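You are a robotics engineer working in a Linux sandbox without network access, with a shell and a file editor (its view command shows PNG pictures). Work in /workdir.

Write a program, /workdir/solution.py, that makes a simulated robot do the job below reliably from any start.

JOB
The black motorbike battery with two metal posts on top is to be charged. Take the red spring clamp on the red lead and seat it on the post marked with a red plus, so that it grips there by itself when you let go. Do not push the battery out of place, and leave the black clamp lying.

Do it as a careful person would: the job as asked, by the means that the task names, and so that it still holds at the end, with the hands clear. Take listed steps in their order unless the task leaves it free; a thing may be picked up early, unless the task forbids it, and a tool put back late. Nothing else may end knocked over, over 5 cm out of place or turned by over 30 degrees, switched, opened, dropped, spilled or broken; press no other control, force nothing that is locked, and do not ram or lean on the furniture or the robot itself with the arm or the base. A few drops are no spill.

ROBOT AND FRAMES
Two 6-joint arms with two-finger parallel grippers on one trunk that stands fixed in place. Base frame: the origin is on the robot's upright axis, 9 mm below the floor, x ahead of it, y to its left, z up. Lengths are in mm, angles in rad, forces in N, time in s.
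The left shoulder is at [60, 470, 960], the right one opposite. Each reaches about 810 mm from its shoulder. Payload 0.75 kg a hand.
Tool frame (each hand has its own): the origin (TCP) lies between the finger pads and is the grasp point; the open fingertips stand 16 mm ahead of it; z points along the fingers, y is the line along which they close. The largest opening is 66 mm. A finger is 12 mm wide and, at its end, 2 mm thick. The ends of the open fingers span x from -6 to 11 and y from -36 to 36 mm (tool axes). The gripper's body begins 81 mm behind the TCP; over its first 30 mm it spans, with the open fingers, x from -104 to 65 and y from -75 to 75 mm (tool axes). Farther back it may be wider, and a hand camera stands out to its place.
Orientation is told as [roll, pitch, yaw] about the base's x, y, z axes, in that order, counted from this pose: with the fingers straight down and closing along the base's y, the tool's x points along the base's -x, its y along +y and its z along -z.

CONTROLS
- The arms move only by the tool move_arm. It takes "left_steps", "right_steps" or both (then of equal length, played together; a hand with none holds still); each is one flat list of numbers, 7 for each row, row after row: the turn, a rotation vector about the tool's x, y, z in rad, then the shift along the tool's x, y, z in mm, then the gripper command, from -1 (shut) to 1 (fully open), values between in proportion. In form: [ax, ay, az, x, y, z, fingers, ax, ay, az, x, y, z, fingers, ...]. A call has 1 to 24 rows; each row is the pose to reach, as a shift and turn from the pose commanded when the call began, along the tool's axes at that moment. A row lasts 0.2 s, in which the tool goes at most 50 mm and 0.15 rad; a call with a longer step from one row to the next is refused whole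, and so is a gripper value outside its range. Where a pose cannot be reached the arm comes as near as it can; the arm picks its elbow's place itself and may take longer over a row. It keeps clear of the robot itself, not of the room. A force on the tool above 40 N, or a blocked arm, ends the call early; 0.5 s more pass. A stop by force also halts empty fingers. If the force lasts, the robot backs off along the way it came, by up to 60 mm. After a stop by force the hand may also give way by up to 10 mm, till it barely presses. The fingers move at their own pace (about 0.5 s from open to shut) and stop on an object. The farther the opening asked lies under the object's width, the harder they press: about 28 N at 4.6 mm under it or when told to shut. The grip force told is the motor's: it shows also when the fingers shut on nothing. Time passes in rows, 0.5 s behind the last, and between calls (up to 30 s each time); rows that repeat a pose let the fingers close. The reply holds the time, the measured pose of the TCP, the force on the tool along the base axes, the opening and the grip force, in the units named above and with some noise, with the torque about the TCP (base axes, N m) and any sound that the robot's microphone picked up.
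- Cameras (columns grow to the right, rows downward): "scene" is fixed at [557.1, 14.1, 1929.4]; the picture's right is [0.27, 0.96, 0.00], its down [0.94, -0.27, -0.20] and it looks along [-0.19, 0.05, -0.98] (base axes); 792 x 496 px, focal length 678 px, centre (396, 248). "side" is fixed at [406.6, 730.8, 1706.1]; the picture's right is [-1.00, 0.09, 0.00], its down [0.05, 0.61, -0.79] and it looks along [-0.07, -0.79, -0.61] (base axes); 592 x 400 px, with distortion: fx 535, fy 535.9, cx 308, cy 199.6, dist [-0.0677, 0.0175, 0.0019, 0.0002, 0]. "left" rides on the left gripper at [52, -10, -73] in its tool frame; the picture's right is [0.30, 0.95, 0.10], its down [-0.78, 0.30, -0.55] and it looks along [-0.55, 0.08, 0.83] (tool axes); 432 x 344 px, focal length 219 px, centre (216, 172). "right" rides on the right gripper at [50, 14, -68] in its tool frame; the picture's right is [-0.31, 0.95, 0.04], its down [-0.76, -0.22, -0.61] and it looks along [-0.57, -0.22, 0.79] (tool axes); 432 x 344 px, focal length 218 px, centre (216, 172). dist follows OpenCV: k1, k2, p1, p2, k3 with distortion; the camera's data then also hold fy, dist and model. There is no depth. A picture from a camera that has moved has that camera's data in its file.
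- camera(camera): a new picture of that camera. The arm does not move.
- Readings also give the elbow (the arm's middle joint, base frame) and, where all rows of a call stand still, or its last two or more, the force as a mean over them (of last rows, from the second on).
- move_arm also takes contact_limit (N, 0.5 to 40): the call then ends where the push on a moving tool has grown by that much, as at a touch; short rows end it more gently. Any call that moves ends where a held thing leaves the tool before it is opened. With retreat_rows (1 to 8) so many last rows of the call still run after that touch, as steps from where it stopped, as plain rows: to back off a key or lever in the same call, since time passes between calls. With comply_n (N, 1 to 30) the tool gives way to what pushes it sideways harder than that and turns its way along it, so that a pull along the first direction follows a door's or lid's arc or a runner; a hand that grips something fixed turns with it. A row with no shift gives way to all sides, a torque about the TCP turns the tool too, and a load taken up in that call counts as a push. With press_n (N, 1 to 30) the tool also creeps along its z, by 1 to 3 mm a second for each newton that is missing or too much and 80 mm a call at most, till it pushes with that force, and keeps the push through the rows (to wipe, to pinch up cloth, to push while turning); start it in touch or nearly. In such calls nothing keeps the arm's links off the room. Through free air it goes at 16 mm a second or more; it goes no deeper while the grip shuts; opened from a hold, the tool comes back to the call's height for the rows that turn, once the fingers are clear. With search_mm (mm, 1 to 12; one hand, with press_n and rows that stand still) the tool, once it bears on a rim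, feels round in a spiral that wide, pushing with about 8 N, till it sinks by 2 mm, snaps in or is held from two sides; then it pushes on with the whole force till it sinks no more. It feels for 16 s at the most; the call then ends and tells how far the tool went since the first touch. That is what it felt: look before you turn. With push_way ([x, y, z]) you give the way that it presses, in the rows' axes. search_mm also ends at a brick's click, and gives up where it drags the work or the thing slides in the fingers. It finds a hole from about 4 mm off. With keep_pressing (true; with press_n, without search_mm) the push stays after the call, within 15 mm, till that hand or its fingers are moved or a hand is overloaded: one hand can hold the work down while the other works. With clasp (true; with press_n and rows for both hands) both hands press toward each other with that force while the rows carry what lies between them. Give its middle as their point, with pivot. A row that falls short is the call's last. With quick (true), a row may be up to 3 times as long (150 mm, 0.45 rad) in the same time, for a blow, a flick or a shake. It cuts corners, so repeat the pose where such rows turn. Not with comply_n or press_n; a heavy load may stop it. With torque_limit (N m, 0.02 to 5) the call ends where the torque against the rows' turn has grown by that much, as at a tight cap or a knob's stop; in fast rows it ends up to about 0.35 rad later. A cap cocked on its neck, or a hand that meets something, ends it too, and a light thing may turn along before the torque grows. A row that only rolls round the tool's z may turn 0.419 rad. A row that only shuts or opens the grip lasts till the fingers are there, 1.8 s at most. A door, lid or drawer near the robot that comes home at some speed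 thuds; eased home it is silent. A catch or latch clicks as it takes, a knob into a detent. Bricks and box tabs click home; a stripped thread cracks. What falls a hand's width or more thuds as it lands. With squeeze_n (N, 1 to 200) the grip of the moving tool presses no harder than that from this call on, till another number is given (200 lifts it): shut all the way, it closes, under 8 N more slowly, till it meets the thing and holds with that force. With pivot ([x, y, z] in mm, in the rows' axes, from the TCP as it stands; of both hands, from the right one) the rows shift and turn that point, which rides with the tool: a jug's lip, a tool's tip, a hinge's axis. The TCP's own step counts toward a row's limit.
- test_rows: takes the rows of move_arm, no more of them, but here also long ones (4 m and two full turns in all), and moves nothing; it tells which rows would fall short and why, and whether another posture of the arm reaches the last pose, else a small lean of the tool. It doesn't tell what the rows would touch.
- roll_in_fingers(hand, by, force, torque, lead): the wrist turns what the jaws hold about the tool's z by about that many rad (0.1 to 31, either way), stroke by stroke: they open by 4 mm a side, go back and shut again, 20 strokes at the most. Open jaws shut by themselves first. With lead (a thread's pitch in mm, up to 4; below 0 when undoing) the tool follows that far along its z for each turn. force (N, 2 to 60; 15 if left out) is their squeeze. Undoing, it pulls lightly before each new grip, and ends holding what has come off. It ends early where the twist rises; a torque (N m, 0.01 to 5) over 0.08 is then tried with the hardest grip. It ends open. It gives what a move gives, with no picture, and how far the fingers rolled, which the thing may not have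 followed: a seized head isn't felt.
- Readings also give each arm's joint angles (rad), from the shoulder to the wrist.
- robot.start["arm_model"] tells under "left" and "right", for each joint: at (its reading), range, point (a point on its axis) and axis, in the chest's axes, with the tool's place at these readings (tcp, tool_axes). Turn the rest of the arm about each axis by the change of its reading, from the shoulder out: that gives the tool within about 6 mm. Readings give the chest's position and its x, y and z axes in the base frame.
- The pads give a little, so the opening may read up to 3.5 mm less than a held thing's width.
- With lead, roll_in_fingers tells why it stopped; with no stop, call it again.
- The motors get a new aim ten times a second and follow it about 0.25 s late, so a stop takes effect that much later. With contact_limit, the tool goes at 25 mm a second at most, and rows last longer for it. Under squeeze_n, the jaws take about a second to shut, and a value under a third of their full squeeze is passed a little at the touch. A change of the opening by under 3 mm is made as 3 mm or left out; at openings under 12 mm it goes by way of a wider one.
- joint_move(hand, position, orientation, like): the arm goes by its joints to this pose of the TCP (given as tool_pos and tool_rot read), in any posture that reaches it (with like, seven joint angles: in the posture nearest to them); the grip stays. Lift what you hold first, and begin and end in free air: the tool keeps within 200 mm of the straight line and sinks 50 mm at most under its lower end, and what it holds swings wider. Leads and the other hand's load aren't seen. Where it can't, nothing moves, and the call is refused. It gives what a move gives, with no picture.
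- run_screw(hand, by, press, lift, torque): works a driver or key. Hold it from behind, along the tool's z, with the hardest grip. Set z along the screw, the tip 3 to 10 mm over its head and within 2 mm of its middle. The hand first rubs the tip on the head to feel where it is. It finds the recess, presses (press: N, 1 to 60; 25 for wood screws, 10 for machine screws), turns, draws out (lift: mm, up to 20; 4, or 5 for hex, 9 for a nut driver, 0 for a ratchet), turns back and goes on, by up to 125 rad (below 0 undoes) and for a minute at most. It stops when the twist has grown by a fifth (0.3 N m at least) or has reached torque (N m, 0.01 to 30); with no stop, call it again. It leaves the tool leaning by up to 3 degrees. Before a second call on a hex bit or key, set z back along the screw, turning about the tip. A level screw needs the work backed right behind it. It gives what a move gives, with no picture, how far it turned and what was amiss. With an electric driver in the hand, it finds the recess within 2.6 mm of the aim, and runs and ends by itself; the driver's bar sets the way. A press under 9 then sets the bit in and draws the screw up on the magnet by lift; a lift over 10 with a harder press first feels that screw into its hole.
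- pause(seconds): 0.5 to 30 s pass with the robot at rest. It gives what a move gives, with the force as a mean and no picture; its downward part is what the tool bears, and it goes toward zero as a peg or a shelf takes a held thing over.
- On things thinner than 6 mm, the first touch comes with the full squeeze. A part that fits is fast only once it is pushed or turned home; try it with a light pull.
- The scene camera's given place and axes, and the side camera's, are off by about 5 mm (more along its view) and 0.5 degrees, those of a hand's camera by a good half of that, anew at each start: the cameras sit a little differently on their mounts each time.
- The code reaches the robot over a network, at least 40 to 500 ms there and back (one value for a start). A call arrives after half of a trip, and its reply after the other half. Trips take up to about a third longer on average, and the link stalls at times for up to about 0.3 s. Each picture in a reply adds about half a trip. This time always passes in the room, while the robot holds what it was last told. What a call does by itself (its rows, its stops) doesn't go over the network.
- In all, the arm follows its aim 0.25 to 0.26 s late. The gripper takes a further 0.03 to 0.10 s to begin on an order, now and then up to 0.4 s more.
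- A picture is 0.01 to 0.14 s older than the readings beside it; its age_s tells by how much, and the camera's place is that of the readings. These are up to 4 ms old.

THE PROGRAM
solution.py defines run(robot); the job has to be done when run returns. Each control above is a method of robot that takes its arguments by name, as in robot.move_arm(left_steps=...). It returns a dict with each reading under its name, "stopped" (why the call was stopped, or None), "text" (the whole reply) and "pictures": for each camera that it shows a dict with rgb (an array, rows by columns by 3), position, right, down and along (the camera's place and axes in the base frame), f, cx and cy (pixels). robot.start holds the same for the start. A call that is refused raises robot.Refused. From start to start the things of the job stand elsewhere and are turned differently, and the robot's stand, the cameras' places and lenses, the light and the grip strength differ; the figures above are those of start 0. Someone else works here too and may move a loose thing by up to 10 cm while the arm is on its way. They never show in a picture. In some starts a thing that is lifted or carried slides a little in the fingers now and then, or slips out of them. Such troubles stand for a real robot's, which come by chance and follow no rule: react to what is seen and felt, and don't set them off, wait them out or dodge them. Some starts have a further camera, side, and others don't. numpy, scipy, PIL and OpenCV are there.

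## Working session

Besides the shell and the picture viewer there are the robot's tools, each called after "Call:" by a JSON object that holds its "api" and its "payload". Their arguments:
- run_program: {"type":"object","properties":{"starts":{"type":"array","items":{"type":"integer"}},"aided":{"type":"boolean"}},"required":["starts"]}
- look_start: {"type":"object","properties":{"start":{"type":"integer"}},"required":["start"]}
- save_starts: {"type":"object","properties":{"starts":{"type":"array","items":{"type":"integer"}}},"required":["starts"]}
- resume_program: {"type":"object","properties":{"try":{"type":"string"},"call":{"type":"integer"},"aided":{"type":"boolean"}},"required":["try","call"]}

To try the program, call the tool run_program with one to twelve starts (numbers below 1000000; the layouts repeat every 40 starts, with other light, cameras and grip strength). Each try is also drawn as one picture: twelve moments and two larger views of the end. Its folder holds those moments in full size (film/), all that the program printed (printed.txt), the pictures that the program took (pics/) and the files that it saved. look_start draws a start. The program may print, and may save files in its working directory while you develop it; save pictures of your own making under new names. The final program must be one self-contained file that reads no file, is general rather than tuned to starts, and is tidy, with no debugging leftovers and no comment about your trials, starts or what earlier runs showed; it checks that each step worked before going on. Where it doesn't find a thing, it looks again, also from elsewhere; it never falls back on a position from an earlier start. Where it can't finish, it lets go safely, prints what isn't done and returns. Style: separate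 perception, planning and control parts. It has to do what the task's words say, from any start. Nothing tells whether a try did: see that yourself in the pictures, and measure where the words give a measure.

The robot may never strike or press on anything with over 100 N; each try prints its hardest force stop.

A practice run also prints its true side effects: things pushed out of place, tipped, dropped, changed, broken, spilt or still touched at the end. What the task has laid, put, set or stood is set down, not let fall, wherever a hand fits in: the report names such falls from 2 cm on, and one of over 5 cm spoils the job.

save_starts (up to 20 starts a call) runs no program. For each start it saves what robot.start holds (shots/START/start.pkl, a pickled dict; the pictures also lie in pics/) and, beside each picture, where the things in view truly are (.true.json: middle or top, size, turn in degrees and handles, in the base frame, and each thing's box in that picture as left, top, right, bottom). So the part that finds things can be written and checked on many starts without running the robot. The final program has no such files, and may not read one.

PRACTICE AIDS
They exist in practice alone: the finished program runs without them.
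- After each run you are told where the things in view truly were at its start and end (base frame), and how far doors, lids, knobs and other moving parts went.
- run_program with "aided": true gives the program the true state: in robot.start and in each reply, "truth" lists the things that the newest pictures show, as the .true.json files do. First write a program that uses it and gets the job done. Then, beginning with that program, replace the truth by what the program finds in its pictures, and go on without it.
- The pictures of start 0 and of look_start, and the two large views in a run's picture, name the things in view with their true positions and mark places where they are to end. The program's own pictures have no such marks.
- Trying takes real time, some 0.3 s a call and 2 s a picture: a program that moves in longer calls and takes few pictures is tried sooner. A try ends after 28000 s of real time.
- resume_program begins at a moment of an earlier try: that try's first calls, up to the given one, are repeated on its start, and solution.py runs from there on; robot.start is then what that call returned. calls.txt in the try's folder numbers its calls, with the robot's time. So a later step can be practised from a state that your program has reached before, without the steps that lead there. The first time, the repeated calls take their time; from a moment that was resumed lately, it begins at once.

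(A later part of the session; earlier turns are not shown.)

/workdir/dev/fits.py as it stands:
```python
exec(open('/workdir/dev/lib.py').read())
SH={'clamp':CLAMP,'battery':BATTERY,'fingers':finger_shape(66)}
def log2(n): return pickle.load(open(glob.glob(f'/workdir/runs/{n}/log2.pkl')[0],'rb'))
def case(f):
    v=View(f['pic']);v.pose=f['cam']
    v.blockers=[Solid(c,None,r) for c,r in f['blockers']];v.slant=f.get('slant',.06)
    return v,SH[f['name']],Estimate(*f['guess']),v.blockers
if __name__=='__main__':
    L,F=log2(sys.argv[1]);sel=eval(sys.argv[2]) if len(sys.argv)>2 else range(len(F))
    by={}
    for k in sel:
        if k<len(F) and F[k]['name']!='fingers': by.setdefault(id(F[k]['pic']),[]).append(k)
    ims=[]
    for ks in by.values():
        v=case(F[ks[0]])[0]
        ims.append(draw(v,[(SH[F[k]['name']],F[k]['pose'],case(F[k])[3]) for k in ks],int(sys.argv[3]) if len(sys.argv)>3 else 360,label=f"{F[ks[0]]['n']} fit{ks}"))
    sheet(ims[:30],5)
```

```bash
cd /workdir && cat src/90*
```

```text
# ==================================================================================================
# The job
# ==================================================================================================


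@dataclass
class Hold:
    """The clamp in a hand, with its pose in that hand's tool frame."""
    arm: Arm
    grasp: Grasp
    pose: np.ndarray

    @property
    def lost(self):
        return self.arm.opening < 5

    def look(self, slide=1.5):
        """See how the clamp sits now, given that it may have slid by about so many mm."""
        if self.lost:
            raise Setback('the clamp slipped out of the fingers')
        view = self.arm.camera.look()
        play = 0.015 if self.grasp.on_jaw else 0.1
        for scale in (1, 4):
            clamp = best_fit(view, CLAMP, [pinched(self.pose, scale * slide, play).placed(view.tool)])
            if clamp:
                self.pose = inverse(view.tool) @ clamp.pose
                break
        print('held tip', moved(inverse(self.pose), FINGERTIP), turn_vector(inverse(self.pose) @ inverse(Grasp(True, 0).pose)))
        view.blockers += placed(CLAMP, view.tool @ self.pose)
        return view


class Job:
    ATTEMPTS = 8
    AIM_OFFSETS = [0 * X, 2.5 * X, -2.5 * X, 2.5 * Y, -2.5 * Y]
    HARDEST_PUSH = 35.0

    def __init__(self, robot):
        self.robot = robot
        self.arms = [Arm(robot, side) for side in ('left', 'right')]
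        self.battery = self.clamp = self.first_place = self.hold = self.seated = None

    # ---- Getting about ----

    def obstacles(self, arm):
        found = [Solid(moved(other.tool, hand_points(FULL_OPENING)))
                 for other in self.arms if other is not arm]
        if self.battery is not None:
            bench = box((4000, 4000, 1000), self.battery[:3, 3] - Z * (BATTERY_HEIGHT + 500))
            found += [Solid(bench), *placed(BATTERY, self.battery)]
        if self.seated is not None:
            found += placed(CLAMP, self.seated)
        return found

    def travel(self, arm, tool):
        points = hand_points(FULL_OPENING)
        if self.hold and self.hold.arm is arm:
            points = np.vstack([points, *[moved(self.hold.pose, part.corners) for part in CLAMP]])
        start = arm.kinematics.joints(arm.command)
        arm.glide(*route(arm.kinematics, start, arm.posture(tool), points, self.obstacles(arm)))

    def park(self, arm, waist=0.0):
        if apart(arm.tool, arm.kinematics.aloft(waist))[0] > 80:
            self.travel(arm, arm.kinematics.aloft(waist))

    # ---- Looking ----

    def fixed_views(self):
        return (take_view(self.robot, camera) for camera in ('scene', 'side')
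                if camera in self.robot.start['pictures'])

    def all_views(self):
        """The fixed cameras' views and the free hands', with the arms in one place after another."""
        free = [arm for arm in self.arms if not (self.hold and self.hold.arm is arm)]
        for inward in (0, 0.8, -0.6):
            for arm in free:
                self.park(arm, -inward if arm.side == 'left' else inward)
            yield from self.fixed_views()
            yield from (arm.camera.look() for arm in free)

    def locate_battery(self, views):
        ahead = pose(place=np.add(self.robot.start['chest position'], (450, 0, 40)))
        expected, radius = (ahead, 850) if self.battery is None else (self.battery, 300)
        for view in views:
            if found := find(view, BATTERY, np.eye(3), expected, radius):
                self.battery = levelled(found.pose)
                return True
        return False

    def locate_clamp(self, views):
        for view in views:
            for level, radius in ((-BATTERY_HEIGHT, 600), (0, 150)):
                expected = self.battery @ pose(LYING, Z * (level + JAW_THICKNESS / 2))
                if found := find(view, CLAMP, LYING, expected, radius):
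                    self.clamp = levelled(found.pose, LYING)
                    return True
        return False

    def survey(self):
        if not self.locate_battery(self.all_views()):
            raise Setback('the battery is not to be seen')
        if not self.locate_clamp(self.all_views()):
            raise Setback('the red clamp is not to be seen')
        if self.first_place is None:
            self.first_place = self.clamp

    # ---- Taking hold and letting go ----

    def approach(self, arm, grasp, clamp):
        """Bring the open hand before the clamp's expected pose and find the clamp from there."""
        self.travel(arm, arm.kinematics.drawn_in(clamp @ shifted(grasp.pose, 150 * X)))
        view = arm.camera.look()
        found = find(view, CLAMP, LYING, clamp, 180)
        if not found:
            raise Setback('the clamp is not where it was')
        return Track(CLAMP, found, view.tool)

    def take_hold(self, arm, grasp, track):
        arm.set_opening(grasp.opening)
        for short, tolerance in ((70, 20), (25, 2.5), (0, 3), (0, 2), (0, 2)):
            target = track.pose @ shifted(grasp.pose, short * X)
            arm.settle(arm.kinematics.drawn_in(target) if short > 50 else target, tolerance)
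            if not track.update(arm.camera.look()):
                raise Setback('lost sight of the clamp')
            miss = moved(inverse(track.pose) @ track.tool, FINGERTIP) - moved(grasp.pose, FINGERTIP)
            print('miss', miss)
            if np.all(np.abs(miss) < (2.0, 4, 1.5)):
                break
        self.hold = Hold(arm, grasp, inverse(track.tool) @ track.pose)
        arm.set_opening(0)
        if not grasp.fits(arm.opening):
            self.hold = None
            raise Setback('the fingers did not close on the clamp as meant')

    @staticmethod
    def let_go(arm, opening=FULL_OPENING):
        arm.set_opening(opening)
        back = shifted(arm.tool, -70 * arm.tool[:3, 2] + 20 * Z)
        arm.glide(arm.kinematics.joints(arm.kinematics.drawn_in(back, 0.3)), pace=10)

    # ---- Steps ----

    def pick_up(self):
        self.survey()
        for _ in range(3):
            cost, plan = plan_pick_up(self.arms, self.clamp, self.battery)
            if plan is None:
                raise Setback('neither hand can reach the clamp')
            arm, grasp = plan
            print('PLAN', arm.side, cost, grasp)
            self.park(self.other(arm))
            track, battery = self.approach(arm, grasp, self.clamp), self.battery
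            self.locate_battery(self.fixed_views())
            if np.any(apart(self.clamp, track.pose) > (45, 0.3)):
                self.clamp = levelled(track.pose, LYING)
            elif np.all(apart(self.battery, battery) < (15, 0.15)):
                self.take_hold(arm, grasp, track)
                self.hold.look(2.5)
                self.travel(arm, arm.kinematics.drawn_in(shifted(arm.tool, 170 * Z)))
                return
        raise Setback('the things keep changing place')

    def other(self, arm):
        return self.arms[arm is self.arms[0]]

    def hand_over(self):
        given, taker = self.hold, self.other(self.hold.arm)
        given.look(4)
        cost, where = plan_handover(given.arm.kinematics, taker.kinematics, given.pose, self.first_place, self.battery)
        if where is None or plan_seat(taker.kinematics, inverse(TAKE_OVER.pose), self.battery)[1] is None:
            raise Unfit('the clamp cannot be handed over')
        self.travel(given.arm, where @ HALF_TURN @ inverse(given.pose))
        where = given.look(4).tool @ given.pose @ HALF_TURN
        try:
            self.take_hold(taker, TAKE_OVER, self.approach(taker, TAKE_OVER, where))
        except Setback:
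            self.hold = given
            raise
        self.let_go(given.arm)
        self.park(given.arm)

    def find_post(self, yaw):
        """Bring the lid into the holding hand's view and start following it."""
        arm = self.hold.arm
        for pitch in (0.8, 0.6, 1.0):
            self.travel(arm, plan_view(arm.kinematics, arm.camera, self.hold.pose, self.battery, yaw, pitch))
            view = self.hold.look(2.5)
            if found := find(view, BATTERY, np.eye(3), self.battery, 180):
                if np.any(apart(found.pose, self.battery) > (50, 0.3)):
                    self.battery = levelled(found.pose)
                    break
                return Track(BATTERY, found, view.tool)
        raise Setback('the battery is not where it was')

    def line_up(self, track, yaw, shares):
        """Close in on a hover over the post by these shares of the way, and return the pose, as
        the readings have it, at which the jaw will stand on the post."""
        hold, arm, unseen = self.hold, self.hold.arm, 0
        for share in (*shares, 1, 1, 1):
            hover = on_post(track.pose, yaw, hover_height(arm.camera, hold.pose)) @ inverse(hold.pose)
            here = arm.kinematics.joints(arm.tool)
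            arm.settle(arm.kinematics.tool(here + share * (arm.posture(hover) - here)), 4 + 30 * (1 - share))
            unseen = 0 if track.update(hold.look()) else unseen + 1
            if unseen > 1:
                raise Setback('lost sight of the post')
            miss = inverse(on_post(track.pose, yaw)) @ track.tool @ hold.pose
            print('seat miss', miss[:3, 3], turn_vector(miss))
            if share == 1 and norm(miss[:2, 3]) < 4 and angle_between(miss[:3, 2], Z) < 0.06:
                break
        return shifted(track.tool, -on_post(self.battery, yaw)[:3, :3] @ miss[:3, 3])

    def push_on(self, contact):
        """Push down harder and harder; tells whether the clamp snapped on."""
        arm, force = self.hold.arm, 0.0
        arm.heard = ''
        arm.settle(shifted(contact, 5 * Z), 1.0)
        print('AT', (arm.tool - contact)[:3, 3])
        while 'snap' not in arm.heard and max(force, norm(arm.force)) < self.HARDEST_PUSH - 1:
            force += np.clip(0.7 * (self.HARDEST_PUSH - norm(arm.force)), 1, 6)
            arm.press(contact, -force * Z)
        print('RESULT', force, arm.force, arm.heard, (arm.tool - contact)[:3, 3])
        arm.camera.look()
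        arm.press(contact, 0 * Z)
        return 'snap' in arm.heard

    def seat(self):
        hold = self.hold
        hold.look(2.5)
        cost, yaw = plan_seat(hold.arm.kinematics, hold.pose, self.battery)
        print('seat cost', cost, yaw)
        if yaw is None:
            raise Unfit('the post cannot be reached with this hold')
        track, shares = self.find_post(yaw), (0.5, 0.75)
        for offset in self.AIM_OFFSETS:
            contact, shares = self.line_up(track, yaw, shares), ()
            if self.push_on(shifted(contact, on_post(self.battery, yaw)[:3, :3] @ offset)):
                self.seated = on_post(self.battery, yaw)
                return
        raise Unfit('the clamp did not snap on')

    def release(self):
        """Let go, and see that the clamp stays where it is."""
        hold, self.hold = self.hold, None
        track = Track(CLAMP, Estimate(hold.look().tool @ hold.pose, spread(2, 0.08)), hold.arm.tool)
        self.let_go(hold.arm)
        seen = track.update(hold.arm.camera.look())
        self.park(hold.arm)
        if not seen:
            raise Setback('the clamp did not stay on the post')

    def put_down(self):
        hold, arm = self.hold, self.hold.arm
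        hold.look(2.5)
        cost, tool = plan_put_down(arm.kinematics, hold.pose, self.first_place, self.battery)
        if tool is None:
            raise Setback('there is no place to lay the clamp')
        self.travel(arm, arm.kinematics.drawn_in(shifted(tool, 120 * Z)))
        arm.touch_down(tool)
        self.hold = None
        self.let_go(arm, hold.grasp.opening)

    def recover(self, setback):
        """Get back to where a new attempt can begin: a sound hold, or none, and the other fingers open."""
        if self.hold and self.hold.lost:
            self.hold = None
        for arm in self.arms:
            if arm.fingers < 1 and not (self.hold and self.hold.arm is arm):
                self.let_go(arm, max(arm.opening, 42))
                arm.set_opening(FULL_OPENING)
        if self.hold and isinstance(setback, Unfit):
            self.put_down()

    def attempt(self):
        if not self.hold:
            self.pick_up()
        self.locate_battery(self.fixed_views())
        if not self.hold.grasp.on_jaw:
            self.hand_over()
        self.seat()
        self.release()

    def run(self):
        setback = None
        for _ in range(self.ATTEMPTS):
            try:
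                self.recover(setback)
                self.attempt()
                print('The red clamp grips the plus post.')
                return
            except Setback as latest:
                setback = latest
                print(f'Setback: {setback}.')
        try:
            self.recover(Unfit())
        except Setback as latest:
            print(f'Setback: {latest}.')
        print('Not done: the red clamp is not seated on the plus post.')


def run(robot):
    Job(robot).run()
```

Call:
{"api": "run_program", "payload": {"starts": [0,2,18], "aided": true}}

```text
start 0: the program ran to its end; ended at 86 s after 42 calls; force stops 0; side effects: none; picture: runs/018_start0/film.png
truly, at the start (base frame, mm): charging clamp middle [410.0, 46.0, 896.0], turned -93.0 degrees; motorbike battery middle [497.0, -129.0, 959.0], turned 55.0 degrees; battery pack middle [418.0, -341.0, 915.0], turned -100.0 degrees; hand brush middle [469.0, 684.0, 928.0], turned -98.0 degrees; battery pack middle [537.0, -365.0, 915.0], turned -87.0 degrees; charging clamp middle [415.0, 166.0, 896.0], turned -93.0 degrees; clean spark plug middle [453.0, -502.0, 898.0], turned 48.0 degrees; black charging lead middle [546.0, 231.0, 892.0]; tool pack charger switch middle [671.0, -281.0, 946.0], turned to 0.0 degrees (shut 0.0, open 90.0); red charging lead middle [589.0, -6.0, 893.0]
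truly, at the end (base frame, mm): charging clamp middle [523.0, -81.0, 1070.0], turned -113.0 degrees; motorbike battery middle [496.0, -129.0, 959.0], turned 55.0 degrees; clean spark plug middle [453.0, -502.0, 898.0], turned 48.0 degrees; battery pack middle [418.0, -341.0, 915.0], turned -100.0 degrees; hand brush middle [469.0, 684.0, 928.0], turned -98.0 degrees; battery pack middle [537.0, -365.0, 915.0], turned -87.0 degrees; sooty spark plug middle [510.0, -660.0, 898.0], turned 17.0 degrees; charging clamp middle [415.0, 166.0, 896.0], turned -93.0 degrees
truly, parts that move: tool pack charger switch turns from 0 (shut) to 90 (open) degrees: 0 at the start, 0 to 0 on the way, 0 at the end; electrics bench first drawer slides from 0 (shut) to 440 (open) mm: 65 at the start, 65 to 65 on the way, 65 at the end; battery charger switch turns from 0 (shut) to 90 (open) degrees: 0 at the start, 0 to 0 on the way, 0 at the end; charger mode dial turns from 0 (shut) to 90 (open) degrees: 0 at the start, 0 to 0 on the way, 0 at the end

start 2: the program ran to its end; ended at 119 s after 58 calls; force stops 0; side effects: none; picture: runs/018_start2/film.png
truly, at the start (base frame, mm): charging clamp middle [419.0, 142.0, 894.0], turned -90.0 degrees; motorbike battery middle [487.0, 5.0, 954.0], turned -174.0 degrees; charging clamp middle [420.0, 262.0, 894.0], turned -90.0 degrees; clean spark plug middle [466.0, -519.0, 895.0], turned 45.0 degrees; battery pack middle [442.0, -259.0, 912.0], turned -86.0 degrees; sooty spark plug middle [545.0, -560.0, 895.0], turned 20.0 degrees; black charging lead middle [577.0, 340.0, 890.0]; battery pack middle [571.0, -272.0, 912.0], turned -89.0 degrees; red charging lead middle [623.0, 91.0, 890.0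]; spark plug tester switch middle [689.0, -545.0, 943.0], turned to 0.0 degrees (shut 0.0, open 90.0)
truly, at the end (base frame, mm): charging clamp middle [433.0, 0.0, 1066.0], turned -119.0 degrees; motorbike battery middle [487.0, 5.0, 954.0], turned -174.0 degrees; clean spark plug middle [466.0, -519.0, 895.0], turned 45.0 degrees; battery pack middle [442.0, -259.0, 912.0], turned -86.0 degrees; sooty spark plug middle [545.0, -560.0, 895.0], turned 20.0 degrees; charging clamp middle [420.0, 262.0, 894.0], turned -90.0 degrees; hand brush middle [454.0, 781.0, 925.0], turned -95.0 degrees; battery pack middle [571.0, -272.0, 912.0], turned -89.0 degrees; black charging lead middle [577.0, 340.0, 890.0]; spark plug tester switch middle [689.0, -545.0, 943.0], turned to 0.0 degrees (shut 0.0, open 90.0)
truly, parts that move: spark plug tester switch turns from 0 (shut) to 90 (open) degrees: 0 at the start, 0 to 0 on the way, 0 at the end; charger mode dial turns from 0 (shut) to 90 (open) degrees: 0 at the start, 0 to 0 on the way, 0 at the end; battery charger switch turns from 0 (shut) to 90 (open) degrees: 0 at the start, 0 to 0 on the way, 0 at the end; electrics bench first drawer slides from 0 (shut) to 440 (open) mm: 0 at the start, 0 to 0 on the way, 0 at the end; electrics bench second drawer slides from 0 (shut) to 440 (open) mm: 0 at the start, 0 to 0 on the way, 0 at the end; tool pack charger switch turns from 0 (shut) to 90 (open) degrees: 0 at the start, 0 to 0 on the way, 0 at the end; electrics bench third drawer slides from 0 (shut) to 440 (open) mm: 0 at the start, 0 to 0 on the way, 0 at the end

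start 18: the program ran to its end; ended at 159 s after 67 calls; force stops 0; side effects: none; picture: runs/018_start18/film.png
truly, at the start (base frame, mm): charging clamp middle [498.0, 112.0, 897.0], turned -90.0 degrees; motorbike battery middle [521.0, -50.0, 958.0], turned -66.0 degrees; charging clamp middle [499.0, 232.0, 897.0], turned -90.0 degrees; battery pack middle [535.0, -290.0, 916.0], turned -83.0 degrees
truly, at the end (base frame, mm): charging clamp middle [543.0, -100.0, 1069.0], turned 154.0 degrees; motorbike battery middle [521.0, -50.0, 958.0], turned -66.0 degrees; clean spark plug middle [522.0, -525.0, 899.0], turned -7.0 degrees; battery pack middle [535.0, -290.0, 916.0], turned -83.0 degrees; charging clamp middle [499.0, 232.0, 897.0], turned -90.0 degrees; sooty spark plug middle [626.0, -590.0, 899.0], turned 20.0 degrees
truly, parts that move: charger mode dial turns from 0 (shut) to 90 (open) degrees: 0 at the start, 0 to 0 on the way, 0 at the end; battery charger switch turns from 0 (shut) to 90 (open) degrees: 0 at the start, 0 to 0 on the way, 0 at the end; electrics bench first drawer slides from 0 (shut) to 440 (open) mm: 0 at the start, 0 to 0 on the way, 0 at the end; electrics bench second drawer slides from 0 (shut) to 440 (open) mm: 87.4 at the start, 87.4 to 87.4 on the way, 87.4 at the end; tool pack charger switch turns from 0 (shut) to 90 (open) degrees: 0 at the start, 0 to 0 on the way, 0 at the end
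```

```bash
cd /workdir && for s in 0 2 18; do echo == $s; grep -E "PLAN|Setback|RESULT|AT |seat cost|grips|Not done|cpu|^miss|seat miss" runs/018_start$s/printed.txt | cut -c1-170; done
```

```text
== 0
PLAN left 0.6420847766238206 Grasp(on_jaw=True, tilt=np.float64(0.14999999999999997), lean=np.float64(-0.09999999999999998))
miss [ 48.17 -12.78  -2.32]
miss [25.35 -0.3   1.59]
miss [ 0.54 -0.35  1.66]
miss [-0.84 -0.54  0.07]
seat cost 0.2374306002745511 1.7453292519943295
seat miss [ 23.43 -25.61  38.21] [-0.02 -0.21  0.13]
seat miss [ 3.55 -9.48 40.69] [ 0.   -0.04  0.04]
seat miss [ 2.49  2.32 37.82] [-0.01  0.01  0.01]
AT [0.75 0.43 5.34]
RESULT 18.0 [ 0.34  1.57 28.14] snap [-1.15 -1.67 -0.56]
The red clamp grips the plus post.
cpu 7.098382153
== 2
PLAN left 0.1631996165532001 Grasp(on_jaw=True, tilt=np.float64(0.3), lean=np.float64(0.0))
miss [78.03  5.15 -0.51]
miss [24.79  3.12 -2.1 ]
miss [-0.1   1.22  0.45]
seat cost 0.12555968082084376 5.672320068981571
seat miss [  9.18 -33.77  60.47] [-0.03 -0.17  0.2 ]
seat miss [-0.11 -7.74 36.82] [-0.02 -0.05  0.06]
seat miss [ 1.11  2.73 22.4 ] [ 0.    0.02 -0.02]
AT [ 0.66 -0.37  5.16]
RESULT 24.0 [-1.92  5.18 33.85]  [-0.34 -1.17 -3.44]
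seat miss [ 0.84 -0.68 23.03] [-0.    0.02  0.  ]
AT [-0.45 -0.14  5.29]
RESULT 24.22995634280059 [-0.08  0.51 35.46]  [ 0.15 -0.74 -4.81]
seat miss [-0.17 -0.47 20.94] [-0.   -0.02  0.  ]
AT [-0.81  0.32  5.45]
RESULT 12.0 [-2.38  3.54 20.02] snap [ 0.09  0.32 -2.05]
The red clamp grips the plus post.
cpu 7.747841356
== 18
PLAN left 2.993188799386757 Grasp(on_jaw=False, tilt=np.float64(-0.3), lean=np.float64(-0.09999999999999998))
miss [52.1  -1.57  1.61]
miss [25.24 -0.79  0.62]
miss [ 0.82 -0.65  0.28]
miss [73.14 -4.38  4.37]
miss [22.43  0.02  1.11]
miss [-2.95 -5.97  2.09]
miss [ 2.17 -0.1   1.24]
miss [ 0.6   0.65 -0.87]
seat cost 0.24212469739113945 5.410520681182422
seat miss [ 12.53 -25.31  30.89] [-0.05 -0.25  0.12]
seat miss [ -2.4  -10.87  27.39] [-0.02 -0.05  0.06]
seat miss [ 1.37  1.91 20.73] [-0.01 -0.   -0.  ]
AT [-0.75 -0.37  4.67]
RESULT 12.0 [-1.43  1.63 17.85] snap [ 0.35  0.13 -1.53]
The red clamp grips the plus post.
cpu 9.555173894
```

View /workdir/runs/018_start18/film.png

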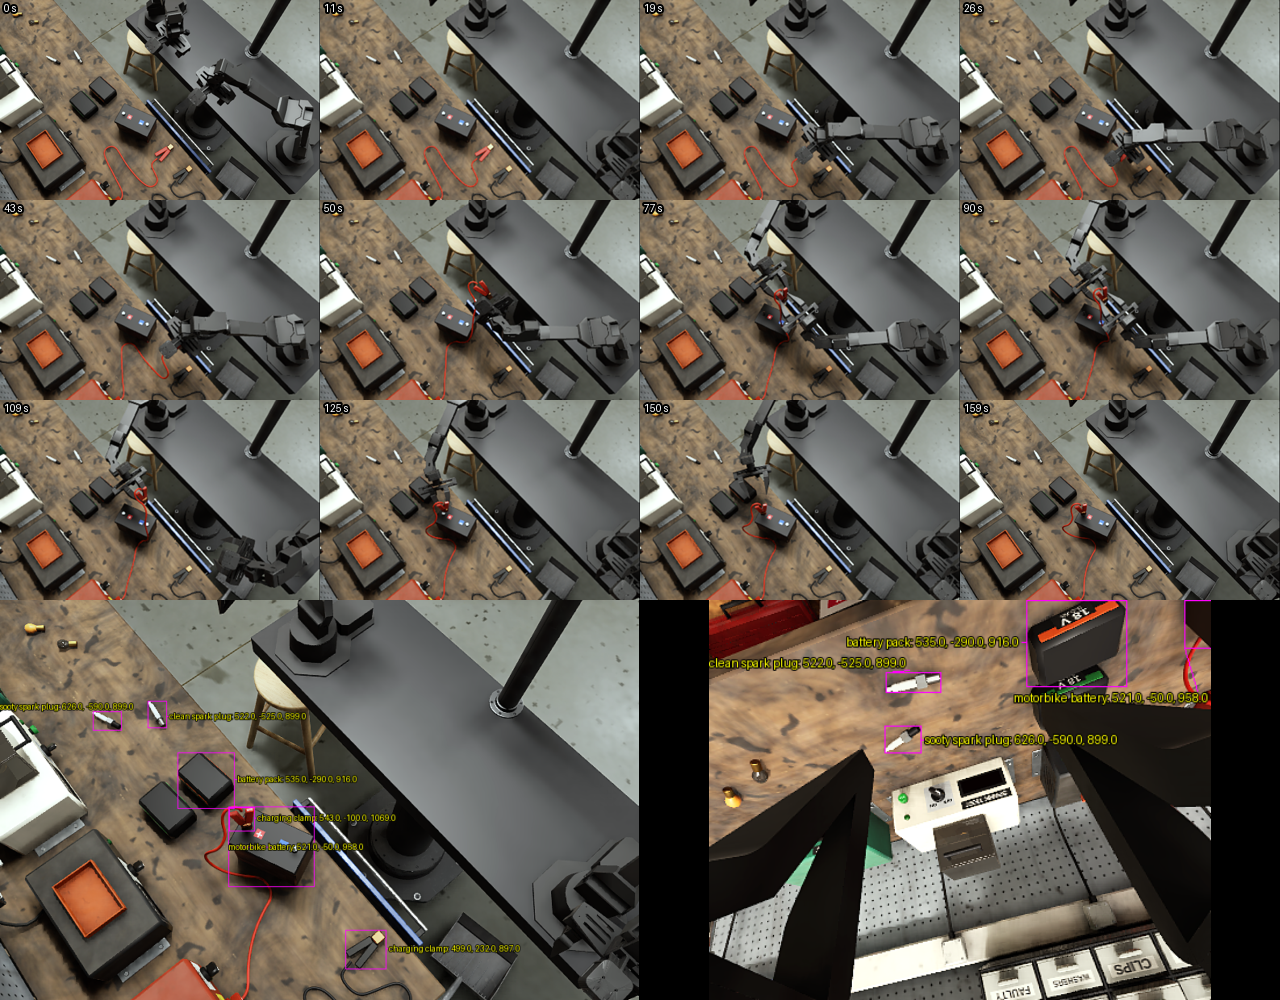

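```bash
cd /workdir && cat dev/seat.py; python dev/seat.py runs/018_start0 runs/018_start2 runs/018_start18 2>&1 | cut -c1-200
```

```text
exec(open('/workdir/dev/fits.py').read().split("if __name__")[0])
for run in sys.argv[1:]:
    L,F=log2(run);print('==',run)
    for line in open(f'/workdir/runs/{run}/printed.txt'):
        w=line.split()
        if len(w)>2 and w[1]=='cam':
            T=L[int(w[0])][1].get('truth',[]);b=[t for t in T if t['name'][:5]=='motor'];c=[t for t in T if t['name']=='charging clamp' and t['tilt']<12]
            if b and c:
                b,c=b[0],c[0];a=np.radians(b['yaw']);p=np.add(b['centre'],(54*np.cos(a),54*np.sin(a),111));a=np.radians(c['yaw']+90)
                print('   ',w[0],'true(x to hand,y,z)',(turn(Z*(a+np.pi)).T@(c['centre']-p)).round(1),'tilt',c['tilt'])
        elif w and w[0] in('AT','RESULT','Setback:') or line.startswith('seat miss'): print(line.strip()[:110])
        elif line.startswith('held tip'): held=line.strip()
        elif line.startswith('hover'): print(held[:50],line[:10])
    print()
Traceback (most recent call last):
  File "/workdir/dev/seat.py", line 3, in <module>
    L,F=log2(run);print('==',run)
        ~~~~^^^^^
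  File "<string>", line 3, in log2
IndexError: list index out of range
```

```bash
cd /workdir && python dev/seat.py 018_start0 018_start2 018_start18 2>&1 | cut -c1-200; cat dev/fits.py; cat dev/full.py; cat dev/lib.py
```

```text
== 018_start0
    25 true(x to hand,y,z) [ 18.4 -30.   36. ] tilt 10
seat miss [ 23.43 -25.61  38.21] [-0.02 -0.21  0.13]
    27 true(x to hand,y,z) [  8.4 -11.6  43. ] tilt 0
seat miss [ 3.55 -9.48 40.69] [ 0.   -0.04  0.04]
    29 true(x to hand,y,z) [ 7.9 -0.9 37. ] tilt 3
seat miss [ 2.49  2.32 37.82] [-0.01  0.01  0.01]
AT [0.75 0.43 5.34]
RESULT 18.0 [ 0.34  1.57 28.14] snap [-1.15 -1.67 -0.56]
    34 true(x to hand,y,z) [ 5.7 -0.6  0. ] tilt 3
    36 true(x to hand,y,z) [ 5.7 -0.6  0. ] tilt 3
    39 true(x to hand,y,z) [ 5.1 -1.9  0. ] tilt 3

== 018_start2
    22 true(x to hand,y,z) [ -2.6 -33.1  62. ] tilt 11
seat miss [  9.18 -33.77  60.47] [-0.03 -0.17  0.2 ]
    24 true(x to hand,y,z) [-0.9 -6.7 38. ] tilt 3
seat miss [-0.11 -7.74 36.82] [-0.02 -0.05  0.06]
    26 true(x to hand,y,z) [ 3.   3.3 25. ] tilt 1
seat miss [ 1.11  2.73 22.4 ] [ 0.    0.02 -0.02]
AT [ 0.66 -0.37  5.16]
RESULT 24.0 [-1.92  5.18 33.85]  [-0.34 -1.17 -3.44]
    32 true(x to hand,y,z) [2.2 2.8 0. ] tilt 0
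    35 true(x to hand,y,z) [ 1.9 -0.8 25. ] tilt 1
seat miss [ 0.84 -0.68 23.03] [-0.    0.02  0.  ]
AT [-0.45 -0.14  5.29]
RESULT 24.22995634280059 [-0.08  0.51 35.46]  [ 0.15 -0.74 -4.81]
    43 true(x to hand,y,z) [4.1 1.5 0. ] tilt 0
    46 true(x to hand,y,z) [ 0.6 -0.4 23. ] tilt 3
seat miss [-0.17 -0.47 20.94] [-0.   -0.02  0.  ]
AT [-0.81  0.32  5.45]
RESULT 12.0 [-2.38  3.54 20.02] snap [ 0.09  0.32 -2.05]
    51 true(x to hand,y,z) [-2.1  0.4  1. ] tilt 3
    53 true(x to hand,y,z) [-2.1  0.4  1. ] tilt 2
    56 true(x to hand,y,z) [ 0.6 -0.4  1. ] tilt 0

== 018_start18
    23 true(x to hand,y,z) [36.8 85.6 98. ] tilt 2
    26 true(x to hand,y,z) [36.8 85.6 98. ] tilt 2
    29 true(x to hand,y,z) [36.8 85.6 98. ] tilt 2
    31 true(x to hand,y,z) [36.8 85.6 98. ] tilt 2
    36 true(x to hand,y,z) [35.9 82.6 85. ] tilt 8
    39 true(x to hand,y,z) [36.9 81.6 85. ] tilt 8
    41 true(x to hand,y,z) [36.9 81.6 85. ] tilt 8
    47 true(x to hand,y,z) [36.9 80.6 84. ] tilt 8
seat miss [ 12.53 -25.31  30.89] [-0.05 -0.25  0.12]
    53 true(x to hand,y,z) [ 2.9  9.8 28. ] tilt 4
seat miss [ -2.4  -10.87  27.39] [-0.02 -0.05  0.06]
    55 true(x to hand,y,z) [-2.8 -2.5 22. ] tilt 1
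seat miss [ 1.37  1.91 20.73] [-0.01 -0.   -0.  ]
AT [-0.75 -0.37  4.67]
RESULT 12.0 [-1.43  1.63 17.85] snap [ 0.35  0.13 -1.53]
    60 true(x to hand,y,z) [-0.6 -0.3  0. ] tilt 2
    62 true(x to hand,y,z) [-0.6 -0.3  0. ] tilt 1
    65 true(x to hand,y,z) [-0.6 -0.3  0. ] tilt 0

exec(open('/workdir/dev/lib.py').read())
SH={'clamp':CLAMP,'battery':BATTERY,'fingers':finger_shape(66)}
def log2(n): return pickle.load(open(glob.glob(f'/workdir/runs/{n}/log2.pkl')[0],'rb'))
def case(f):
    v=View(f['pic']);v.pose=f['cam']
    v.blockers=[Solid(c,None,r) for c,r in f['blockers']];v.slant=f.get('slant',.06)
    return v,SH[f['name']],Estimate(*f['guess']),v.blockers
if __name__=='__main__':
    L,F=log2(sys.argv[1]);sel=eval(sys.argv[2]) if len(sys.argv)>2 else range(len(F))
    by={}
    for k in sel:
        if k<len(F) and F[k]['name']!='fingers': by.setdefault(id(F[k]['pic']),[]).append(k)
    ims=[]
    for ks in by.values():
        v=case(F[ks[0]])[0]
        ims.append(draw(v,[(SH[F[k]['name']],F[k]['pose'],case(F[k])[3]) for k in ks],int(sys.argv[3]) if len(sys.argv)>3 else 360,label=f"{F[ks[0]]['n']} fit{ks}"))
    sheet(ims[:30],5)
exec(open('/workdir/dev/fits.py').read().split("if __name__")[0])
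# full.py size cols box run:n,n run:n
size,cols,bx=int(sys.argv[1]),int(sys.argv[2]),eval(sys.argv[3])
ims=[]
for a in sys.argv[4:]:
  run,ns=a.split(':');L,F=log2(run)
  for n in map(int,ns.split(',')):
    ks=[k for k,f in enumerate(F) if f['n']==n and f['name']!='fingers']
    ks=list({F[k]['name']:k for k in sorted(ks,key=lambda k:sum(F[k]['support']))}.values())
    if ks: v=case(F[ks[0]])[0]
    else: v=View(list(L[n][1]['pictures'].values())[0])
    items=[(SH[F[k]['name']],F[k]['pose'],case(F[k])[3]) for k in ks]
    if not items: items=[(CLAMP,v.pose@pose(place=(0,0,-500)),())]
    ims.append(draw(v,items,size,label=f"{run} {n} fit{ks}",box_=bx or (*(v.size/2),v.size.max()/2)))
sheet(ims,cols)
import glob,pickle,sys,json,time
for _f in sorted(glob.glob('/workdir/src/[0-9]*.py')): exec(compile(open(_f).read(),_f,'exec'))
from PIL import Image
np.set_printoptions(precision=2,suppress=True,linewidth=200)
def TP(r,h): return pose(Rotation.from_euler('xyz', r[h + '_tool_rot']).as_matrix() @ FINGERS_DOWN, r[h + '_tool_pos'])
def shot(s): return pickle.load(open(f'/workdir/shots/{s}/start.pkl','rb'))
def log(n): return pickle.load(open(glob.glob(f'/workdir/runs/{n}*/log.pkl' if '_' not in n else f'/workdir/runs/{n}/log.pkl')[0],'rb'))
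def pics(n,cam):
    out={};last={}
    for i,(t,r) in enumerate(log(n)):
        last={**last,**r}
        if cam in r.get('pictures',{}): out[i]=(r['pictures'][cam],last)
    return out
def draw(view,items,size=400,pad=12,label='',box_=None):
    ols=[]
    for sh,w,*b in items:
        view.blockers=list(b[0]) if b else [];ols.append(Outline(view,sh,w))
    P=np.vstack([o.pixels for o in ols])
    if len(P)==0: P=np.array([[0,0],view.size])
    c=(P.min(0)+P.max(0))/2;r=(P.max(0)-P.min(0)).max()/2+pad
    if box_ is not None: c,r=np.array(box_[:2]),box_[2]
    k=size/2/r
    M=np.array([[k,0,size/2-k*c[0]],[0,k,size/2-k*c[1]]])
    im=cv2.warpAffine(((view.rgb/255)**.8*255).astype('u1'),M,(size,size),flags=cv2.INTER_CUBIC)
    for o in ols:
        if not len(o.pixels): continue
        off,f=o.measure(view,1.5)
        for p,g in zip(o.pixels,f&(abs(off)<1)):
            q=(M@[*p,1]*16).astype(int);cv2.circle(im,(int(q[0]),int(q[1])),18,(0,255,0) if g else (255,0,255),-1,cv2.LINE_AA,4)
    cv2.putText(im,label,(2,12),0,.42,(255,255,0),1,cv2.LINE_AA)
    return im
def sheet(ims,cols,f='/tmp/a.png'):
    ims=list(ims)
    while len(ims)%cols: ims.append(ims[0]*0)
    Image.fromarray(np.vstack([np.hstack(ims[i:i+cols]) for i in range(0,len(ims),cols)])).save(f)
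def calibrate(make,p0,sig,cases,iters=6,search=True):
    """cases: (view, guess, blockers, extra). Shared shape parameters, one pose a picture."""
    p=np.array(p0,float);sig=np.array(sig,float)
    W=[fit_pose(v,make(p,x),g,b).pose for v,g,b,x in cases]
    for it in range(iters):
        reach=max(1.5,4-it*.5)
        H=np.diag(1/sig**2);G=-(p-p0)/sig**2;keep=[];res=[]
        for (v,g,b,x),w in zip(cases,W):
            o=Outline(v,make(p,x),w,b);off,f=o.measure(v,reach);wt=f/(1+(off/(.3*reach))**2)
            A=np.einsum('pi,pij->pj',o.normals,o.motion);B=[]
            for k in range(len(p)):
                d=sig[k]*1e-3;q=p.copy();q[k]+=d;o2=Outline(v,make(q,x),w,b)
                D=o2.pixels[None]-o.pixels[:,None];j=norm(D).argmin(1);D=D[np.arange(len(j)),j]
                wt=wt*(norm(D)<.05);B.append((D*o.normals).sum(1)/d)
            B=np.array(B).T;Pi=np.linalg.inv(g.covariance);c=inverse(g.pose)@w
            Haa=Pi+(A.T*wt)@A;Hab=(A.T*wt)@B;ga=A.T@(wt*off)-Pi@np.r_[c[:3,3],turn_vector(c)]
            H+=(B.T*wt)@B-Hab.T@np.linalg.solve(Haa,Hab);G=G+B.T@(wt*off)-Hab.T@np.linalg.solve(Haa,ga)
            keep.append((Haa,Hab,ga));res.append(np.where(f,abs(off),9))
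        dp=np.linalg.solve(H,G);p=p+dp
        W=[nudged(w,np.linalg.solve(Haa,ga-Hab@dp)) for w,(Haa,Hab,ga) in zip(W,keep)]
    res=np.concatenate(res)
    print('params',p.round(3).tolist(),'\n +-',np.sqrt(np.diag(np.linalg.inv(H))).round(3).tolist(),'median res',np.median(res).round(2),'inl',(res<1).mean().round(2))
    return p,W
```

```bash
cd /workdir && python dev/full.py 520 3 None 018_start0:23,27,29,34 018_start2:26,32 && sed -n 1,200p runs/018_start0/printed.txt | cut -c1-175 | tail -52
```

```text
      fit20 battery [ 498.5 -122.7 1003.5] d [ 0.  -0.   0.2] [-0.7  2.6  0. ] Q 0.97
      fit21 battery [ 498.4 -122.9 1002.5] d [-0.2 -0.  -0.8] [-0.3  2.5 -0. ] Q 0.97
21 cam left ([373.0, 91.0, 1043.0], -93.0, 95) ([497.0, -129.0, 959.0], 55.0, 3)
      fit22 clamp [ 328.9   86.5 1044.5] d [-0.7  0.2  0.3] [-0.4 -0.1  0.9] Q 0.81
held tip [-7.01 -0.17  7.42] [ 0.01 -0.17 -0.02]
seat cost 0.2374306002745511 1.7453292519943295
22 l find_post>travel 39.9 [451.1, -51.1, 1081.5] e,w 0.73 0.915 F [-1.32, 2.99, 2.52] gap 21.1  
23 cam left ([477.0, -54.0, 1100.0], -112.0, 28) ([497.0, -129.0, 959.0], 55.0, 3)
      fit23 clamp [ 453.4  -52.1 1065.9] d [-0.2  0.1  0.1] [-0.1 -1.1  0.4] Q 0.87
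held tip [-6.62 -0.03  7.49] [ 0.   -0.15 -0.01]
      fit24 battery [ 487.8 -136.2 1019.5] d [-17.1   1.1  15.9] [-5.4  1.1 -0.7] Q 0.92
      fit25 battery [ 487.7 -136.2 1019.5] d [ 5.3 58.7 16. ] [-5.4  1.  -0.4] Q 0.93
24 l line_up>settle 44.5 [496.6, -55.7, 1081.5] e,w 0.77 0.768 F [-4.8, 8.8, 1.4] gap 21.1  
25 cam left ([518.0, -51.0, 1106.0], -105.0, 10) ([497.0, -129.0, 959.0], 55.0, 3)
      fit26 clamp [ 502.5  -57.6 1066.8] d [ 0.5  0.1 -0.1] [-0.1 -0.1  0.5] Q 0.83
held tip [-7.12 -0.03  7.55] [ 0.   -0.15 -0.01]
      fit27 battery [ 483.9 -137.  1016.3] d [-2.9  2.9 -3. ] [ 1.9 -0.2  0.1] Q 0.91
seat miss [ 23.43 -25.61  38.21] [-0.02 -0.21  0.13]
26 l line_up>settle 48.2 [505.6, -77.1, 1083.5] e,w 0.8 0.639 F [1.7, -3.3, 6.0] gap 21.1  
27 cam left ([524.0, -71.0, 1113.0], -110.0, 0) ([497.0, -129.0, 959.0], 55.0, 3)
      fit28 clamp [ 513.5  -80.5 1070.8] d [-0.2 -0.   0.1] [ 0.2 -0.2  0.7] Q 0.72
held tip [-6.94  0.12  7.42] [-0.   -0.14 -0.01]
      fit29 battery [ 482.1 -136.3 1012.4] d [-0.4  2.1 -3.8] [-1.2 -0.6  0. ] Q 0.57
seat miss [ 3.55 -9.48 40.69] [ 0.   -0.04  0.04]
28 l line_up>settle 51.7 [503.5, -87.5, 1076.7] e,w 0.82 0.595 F [3.5, -2.8, 4.8] gap 21.1  
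29 cam left ([521.0, -81.0, 1107.0], -112.0, 3) ([497.0, -129.0, 959.0], 55.0, 3)
      fit30 clamp [ 512.1  -91.8 1063.7] d [-0.1 -0.  -0. ] [0.1 0.2 0.1] Q 0.7
held tip [-6.88  0.05  7.39] [-0.   -0.15 -0.  ]
      fit31 battery [ 484.8 -136.3 1011.9] d [ 1.2 -0.1 -4.4] [ 0.5  0.3 -1.5] Q 0.85
seat miss [ 2.49  2.32 37.82] [-0.01  0.01  0.01]
30 l push_on>settle 54.8 [507.8, -86.0, 1043.7] e,w 0.87 0.602 F [2.7, -2.3, 4.9] gap 21.1  
AT [0.75 0.43 5.34]
31 l push_on>press 57.8 [507.3, -86.7, 1039.5] e,w 0.88 0.607 F [0.84, 0.73, 13.5] gap 21.1  
32 l push_on>press 60.4 [505.7, -88.5, 1038.7] e,w 0.88 0.604 F [-2.42, 3.7, 20.75] gap 21.1  
33 l push_on>press 63.0 [505.9, -88.1, 1037.8] e,w 0.88 0.602 F [0.34, 1.57, 28.14] gap 21.1  snap
RESULT 18.0 [ 0.34  1.57 28.14] snap [-1.15 -1.67 -0.56]
34 cam left ([523.0, -82.0, 1070.0], -113.0, 3) ([497.0, -129.0, 959.0], 55.0, 3)
35 l push_on>press 68.6 [505.3, -87.9, 1038.3] e,w 0.88 0.609 F [0.46, -3.87, 4.5] gap 21.1  
36 cam left ([523.0, -82.0, 1070.0], -113.0, 3) ([497.0, -129.0, 959.0], 55.0, 3)
      fit32 clamp [ 513.9  -92.1 1025.9] d [-0.  -0.   0.2] [ 0.6 -0.7  0. ] Q 0.68
held tip [-6.78  0.08  7.26] [-0.01 -0.14  0.  ]
37 l release>let_go>set_opening 71.2 [505.2, -88.1, 1038.8] e,w 0.88 0.609 F [0.97, -1.62, 1.0] gap 66.0  
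38 l release>let_go 73.6 [445.9, -60.5, 1035.6] e,w 1.21 0.705 F [11.0, -20.7, -3.6] gap 66.0  
39 cam left ([523.0, -81.0, 1070.0], -113.0, 3) ([496.0, -129.0, 959.0], 55.0, 3)
      fit33 fingers [ 447.   -57.2 1039.6] d [-3.8  3.4 -1.1] [-0.4 -0.2  0.3] Q 0.72
      fit34 clamp [ 514.2  -94.4 1024.9] d [-1.2  1.9 -1.1] [-0.4  1.5  0.9] Q 0.8
40 l park>travel 79.8 [525.1, 348.1, 1160.6] e,w 1.28 1.182 F [16.0, -10.0, 5.5] gap 66.0  
41 l park>travel 85.2 [324.1, 469.6, 1207.3] e,w 1.36 1.651 F [7.7, -0.9, 5.5] gap 66.0  
42 l park>travel 86.0 [323.8, 469.7, 1207.2] e,w 1.36 1.653 F [7.09, -2.06, 4.11] gap 66.0  
The red clamp grips the plus post.
cpu 7.098382153
                                                                                                                                                                               
```

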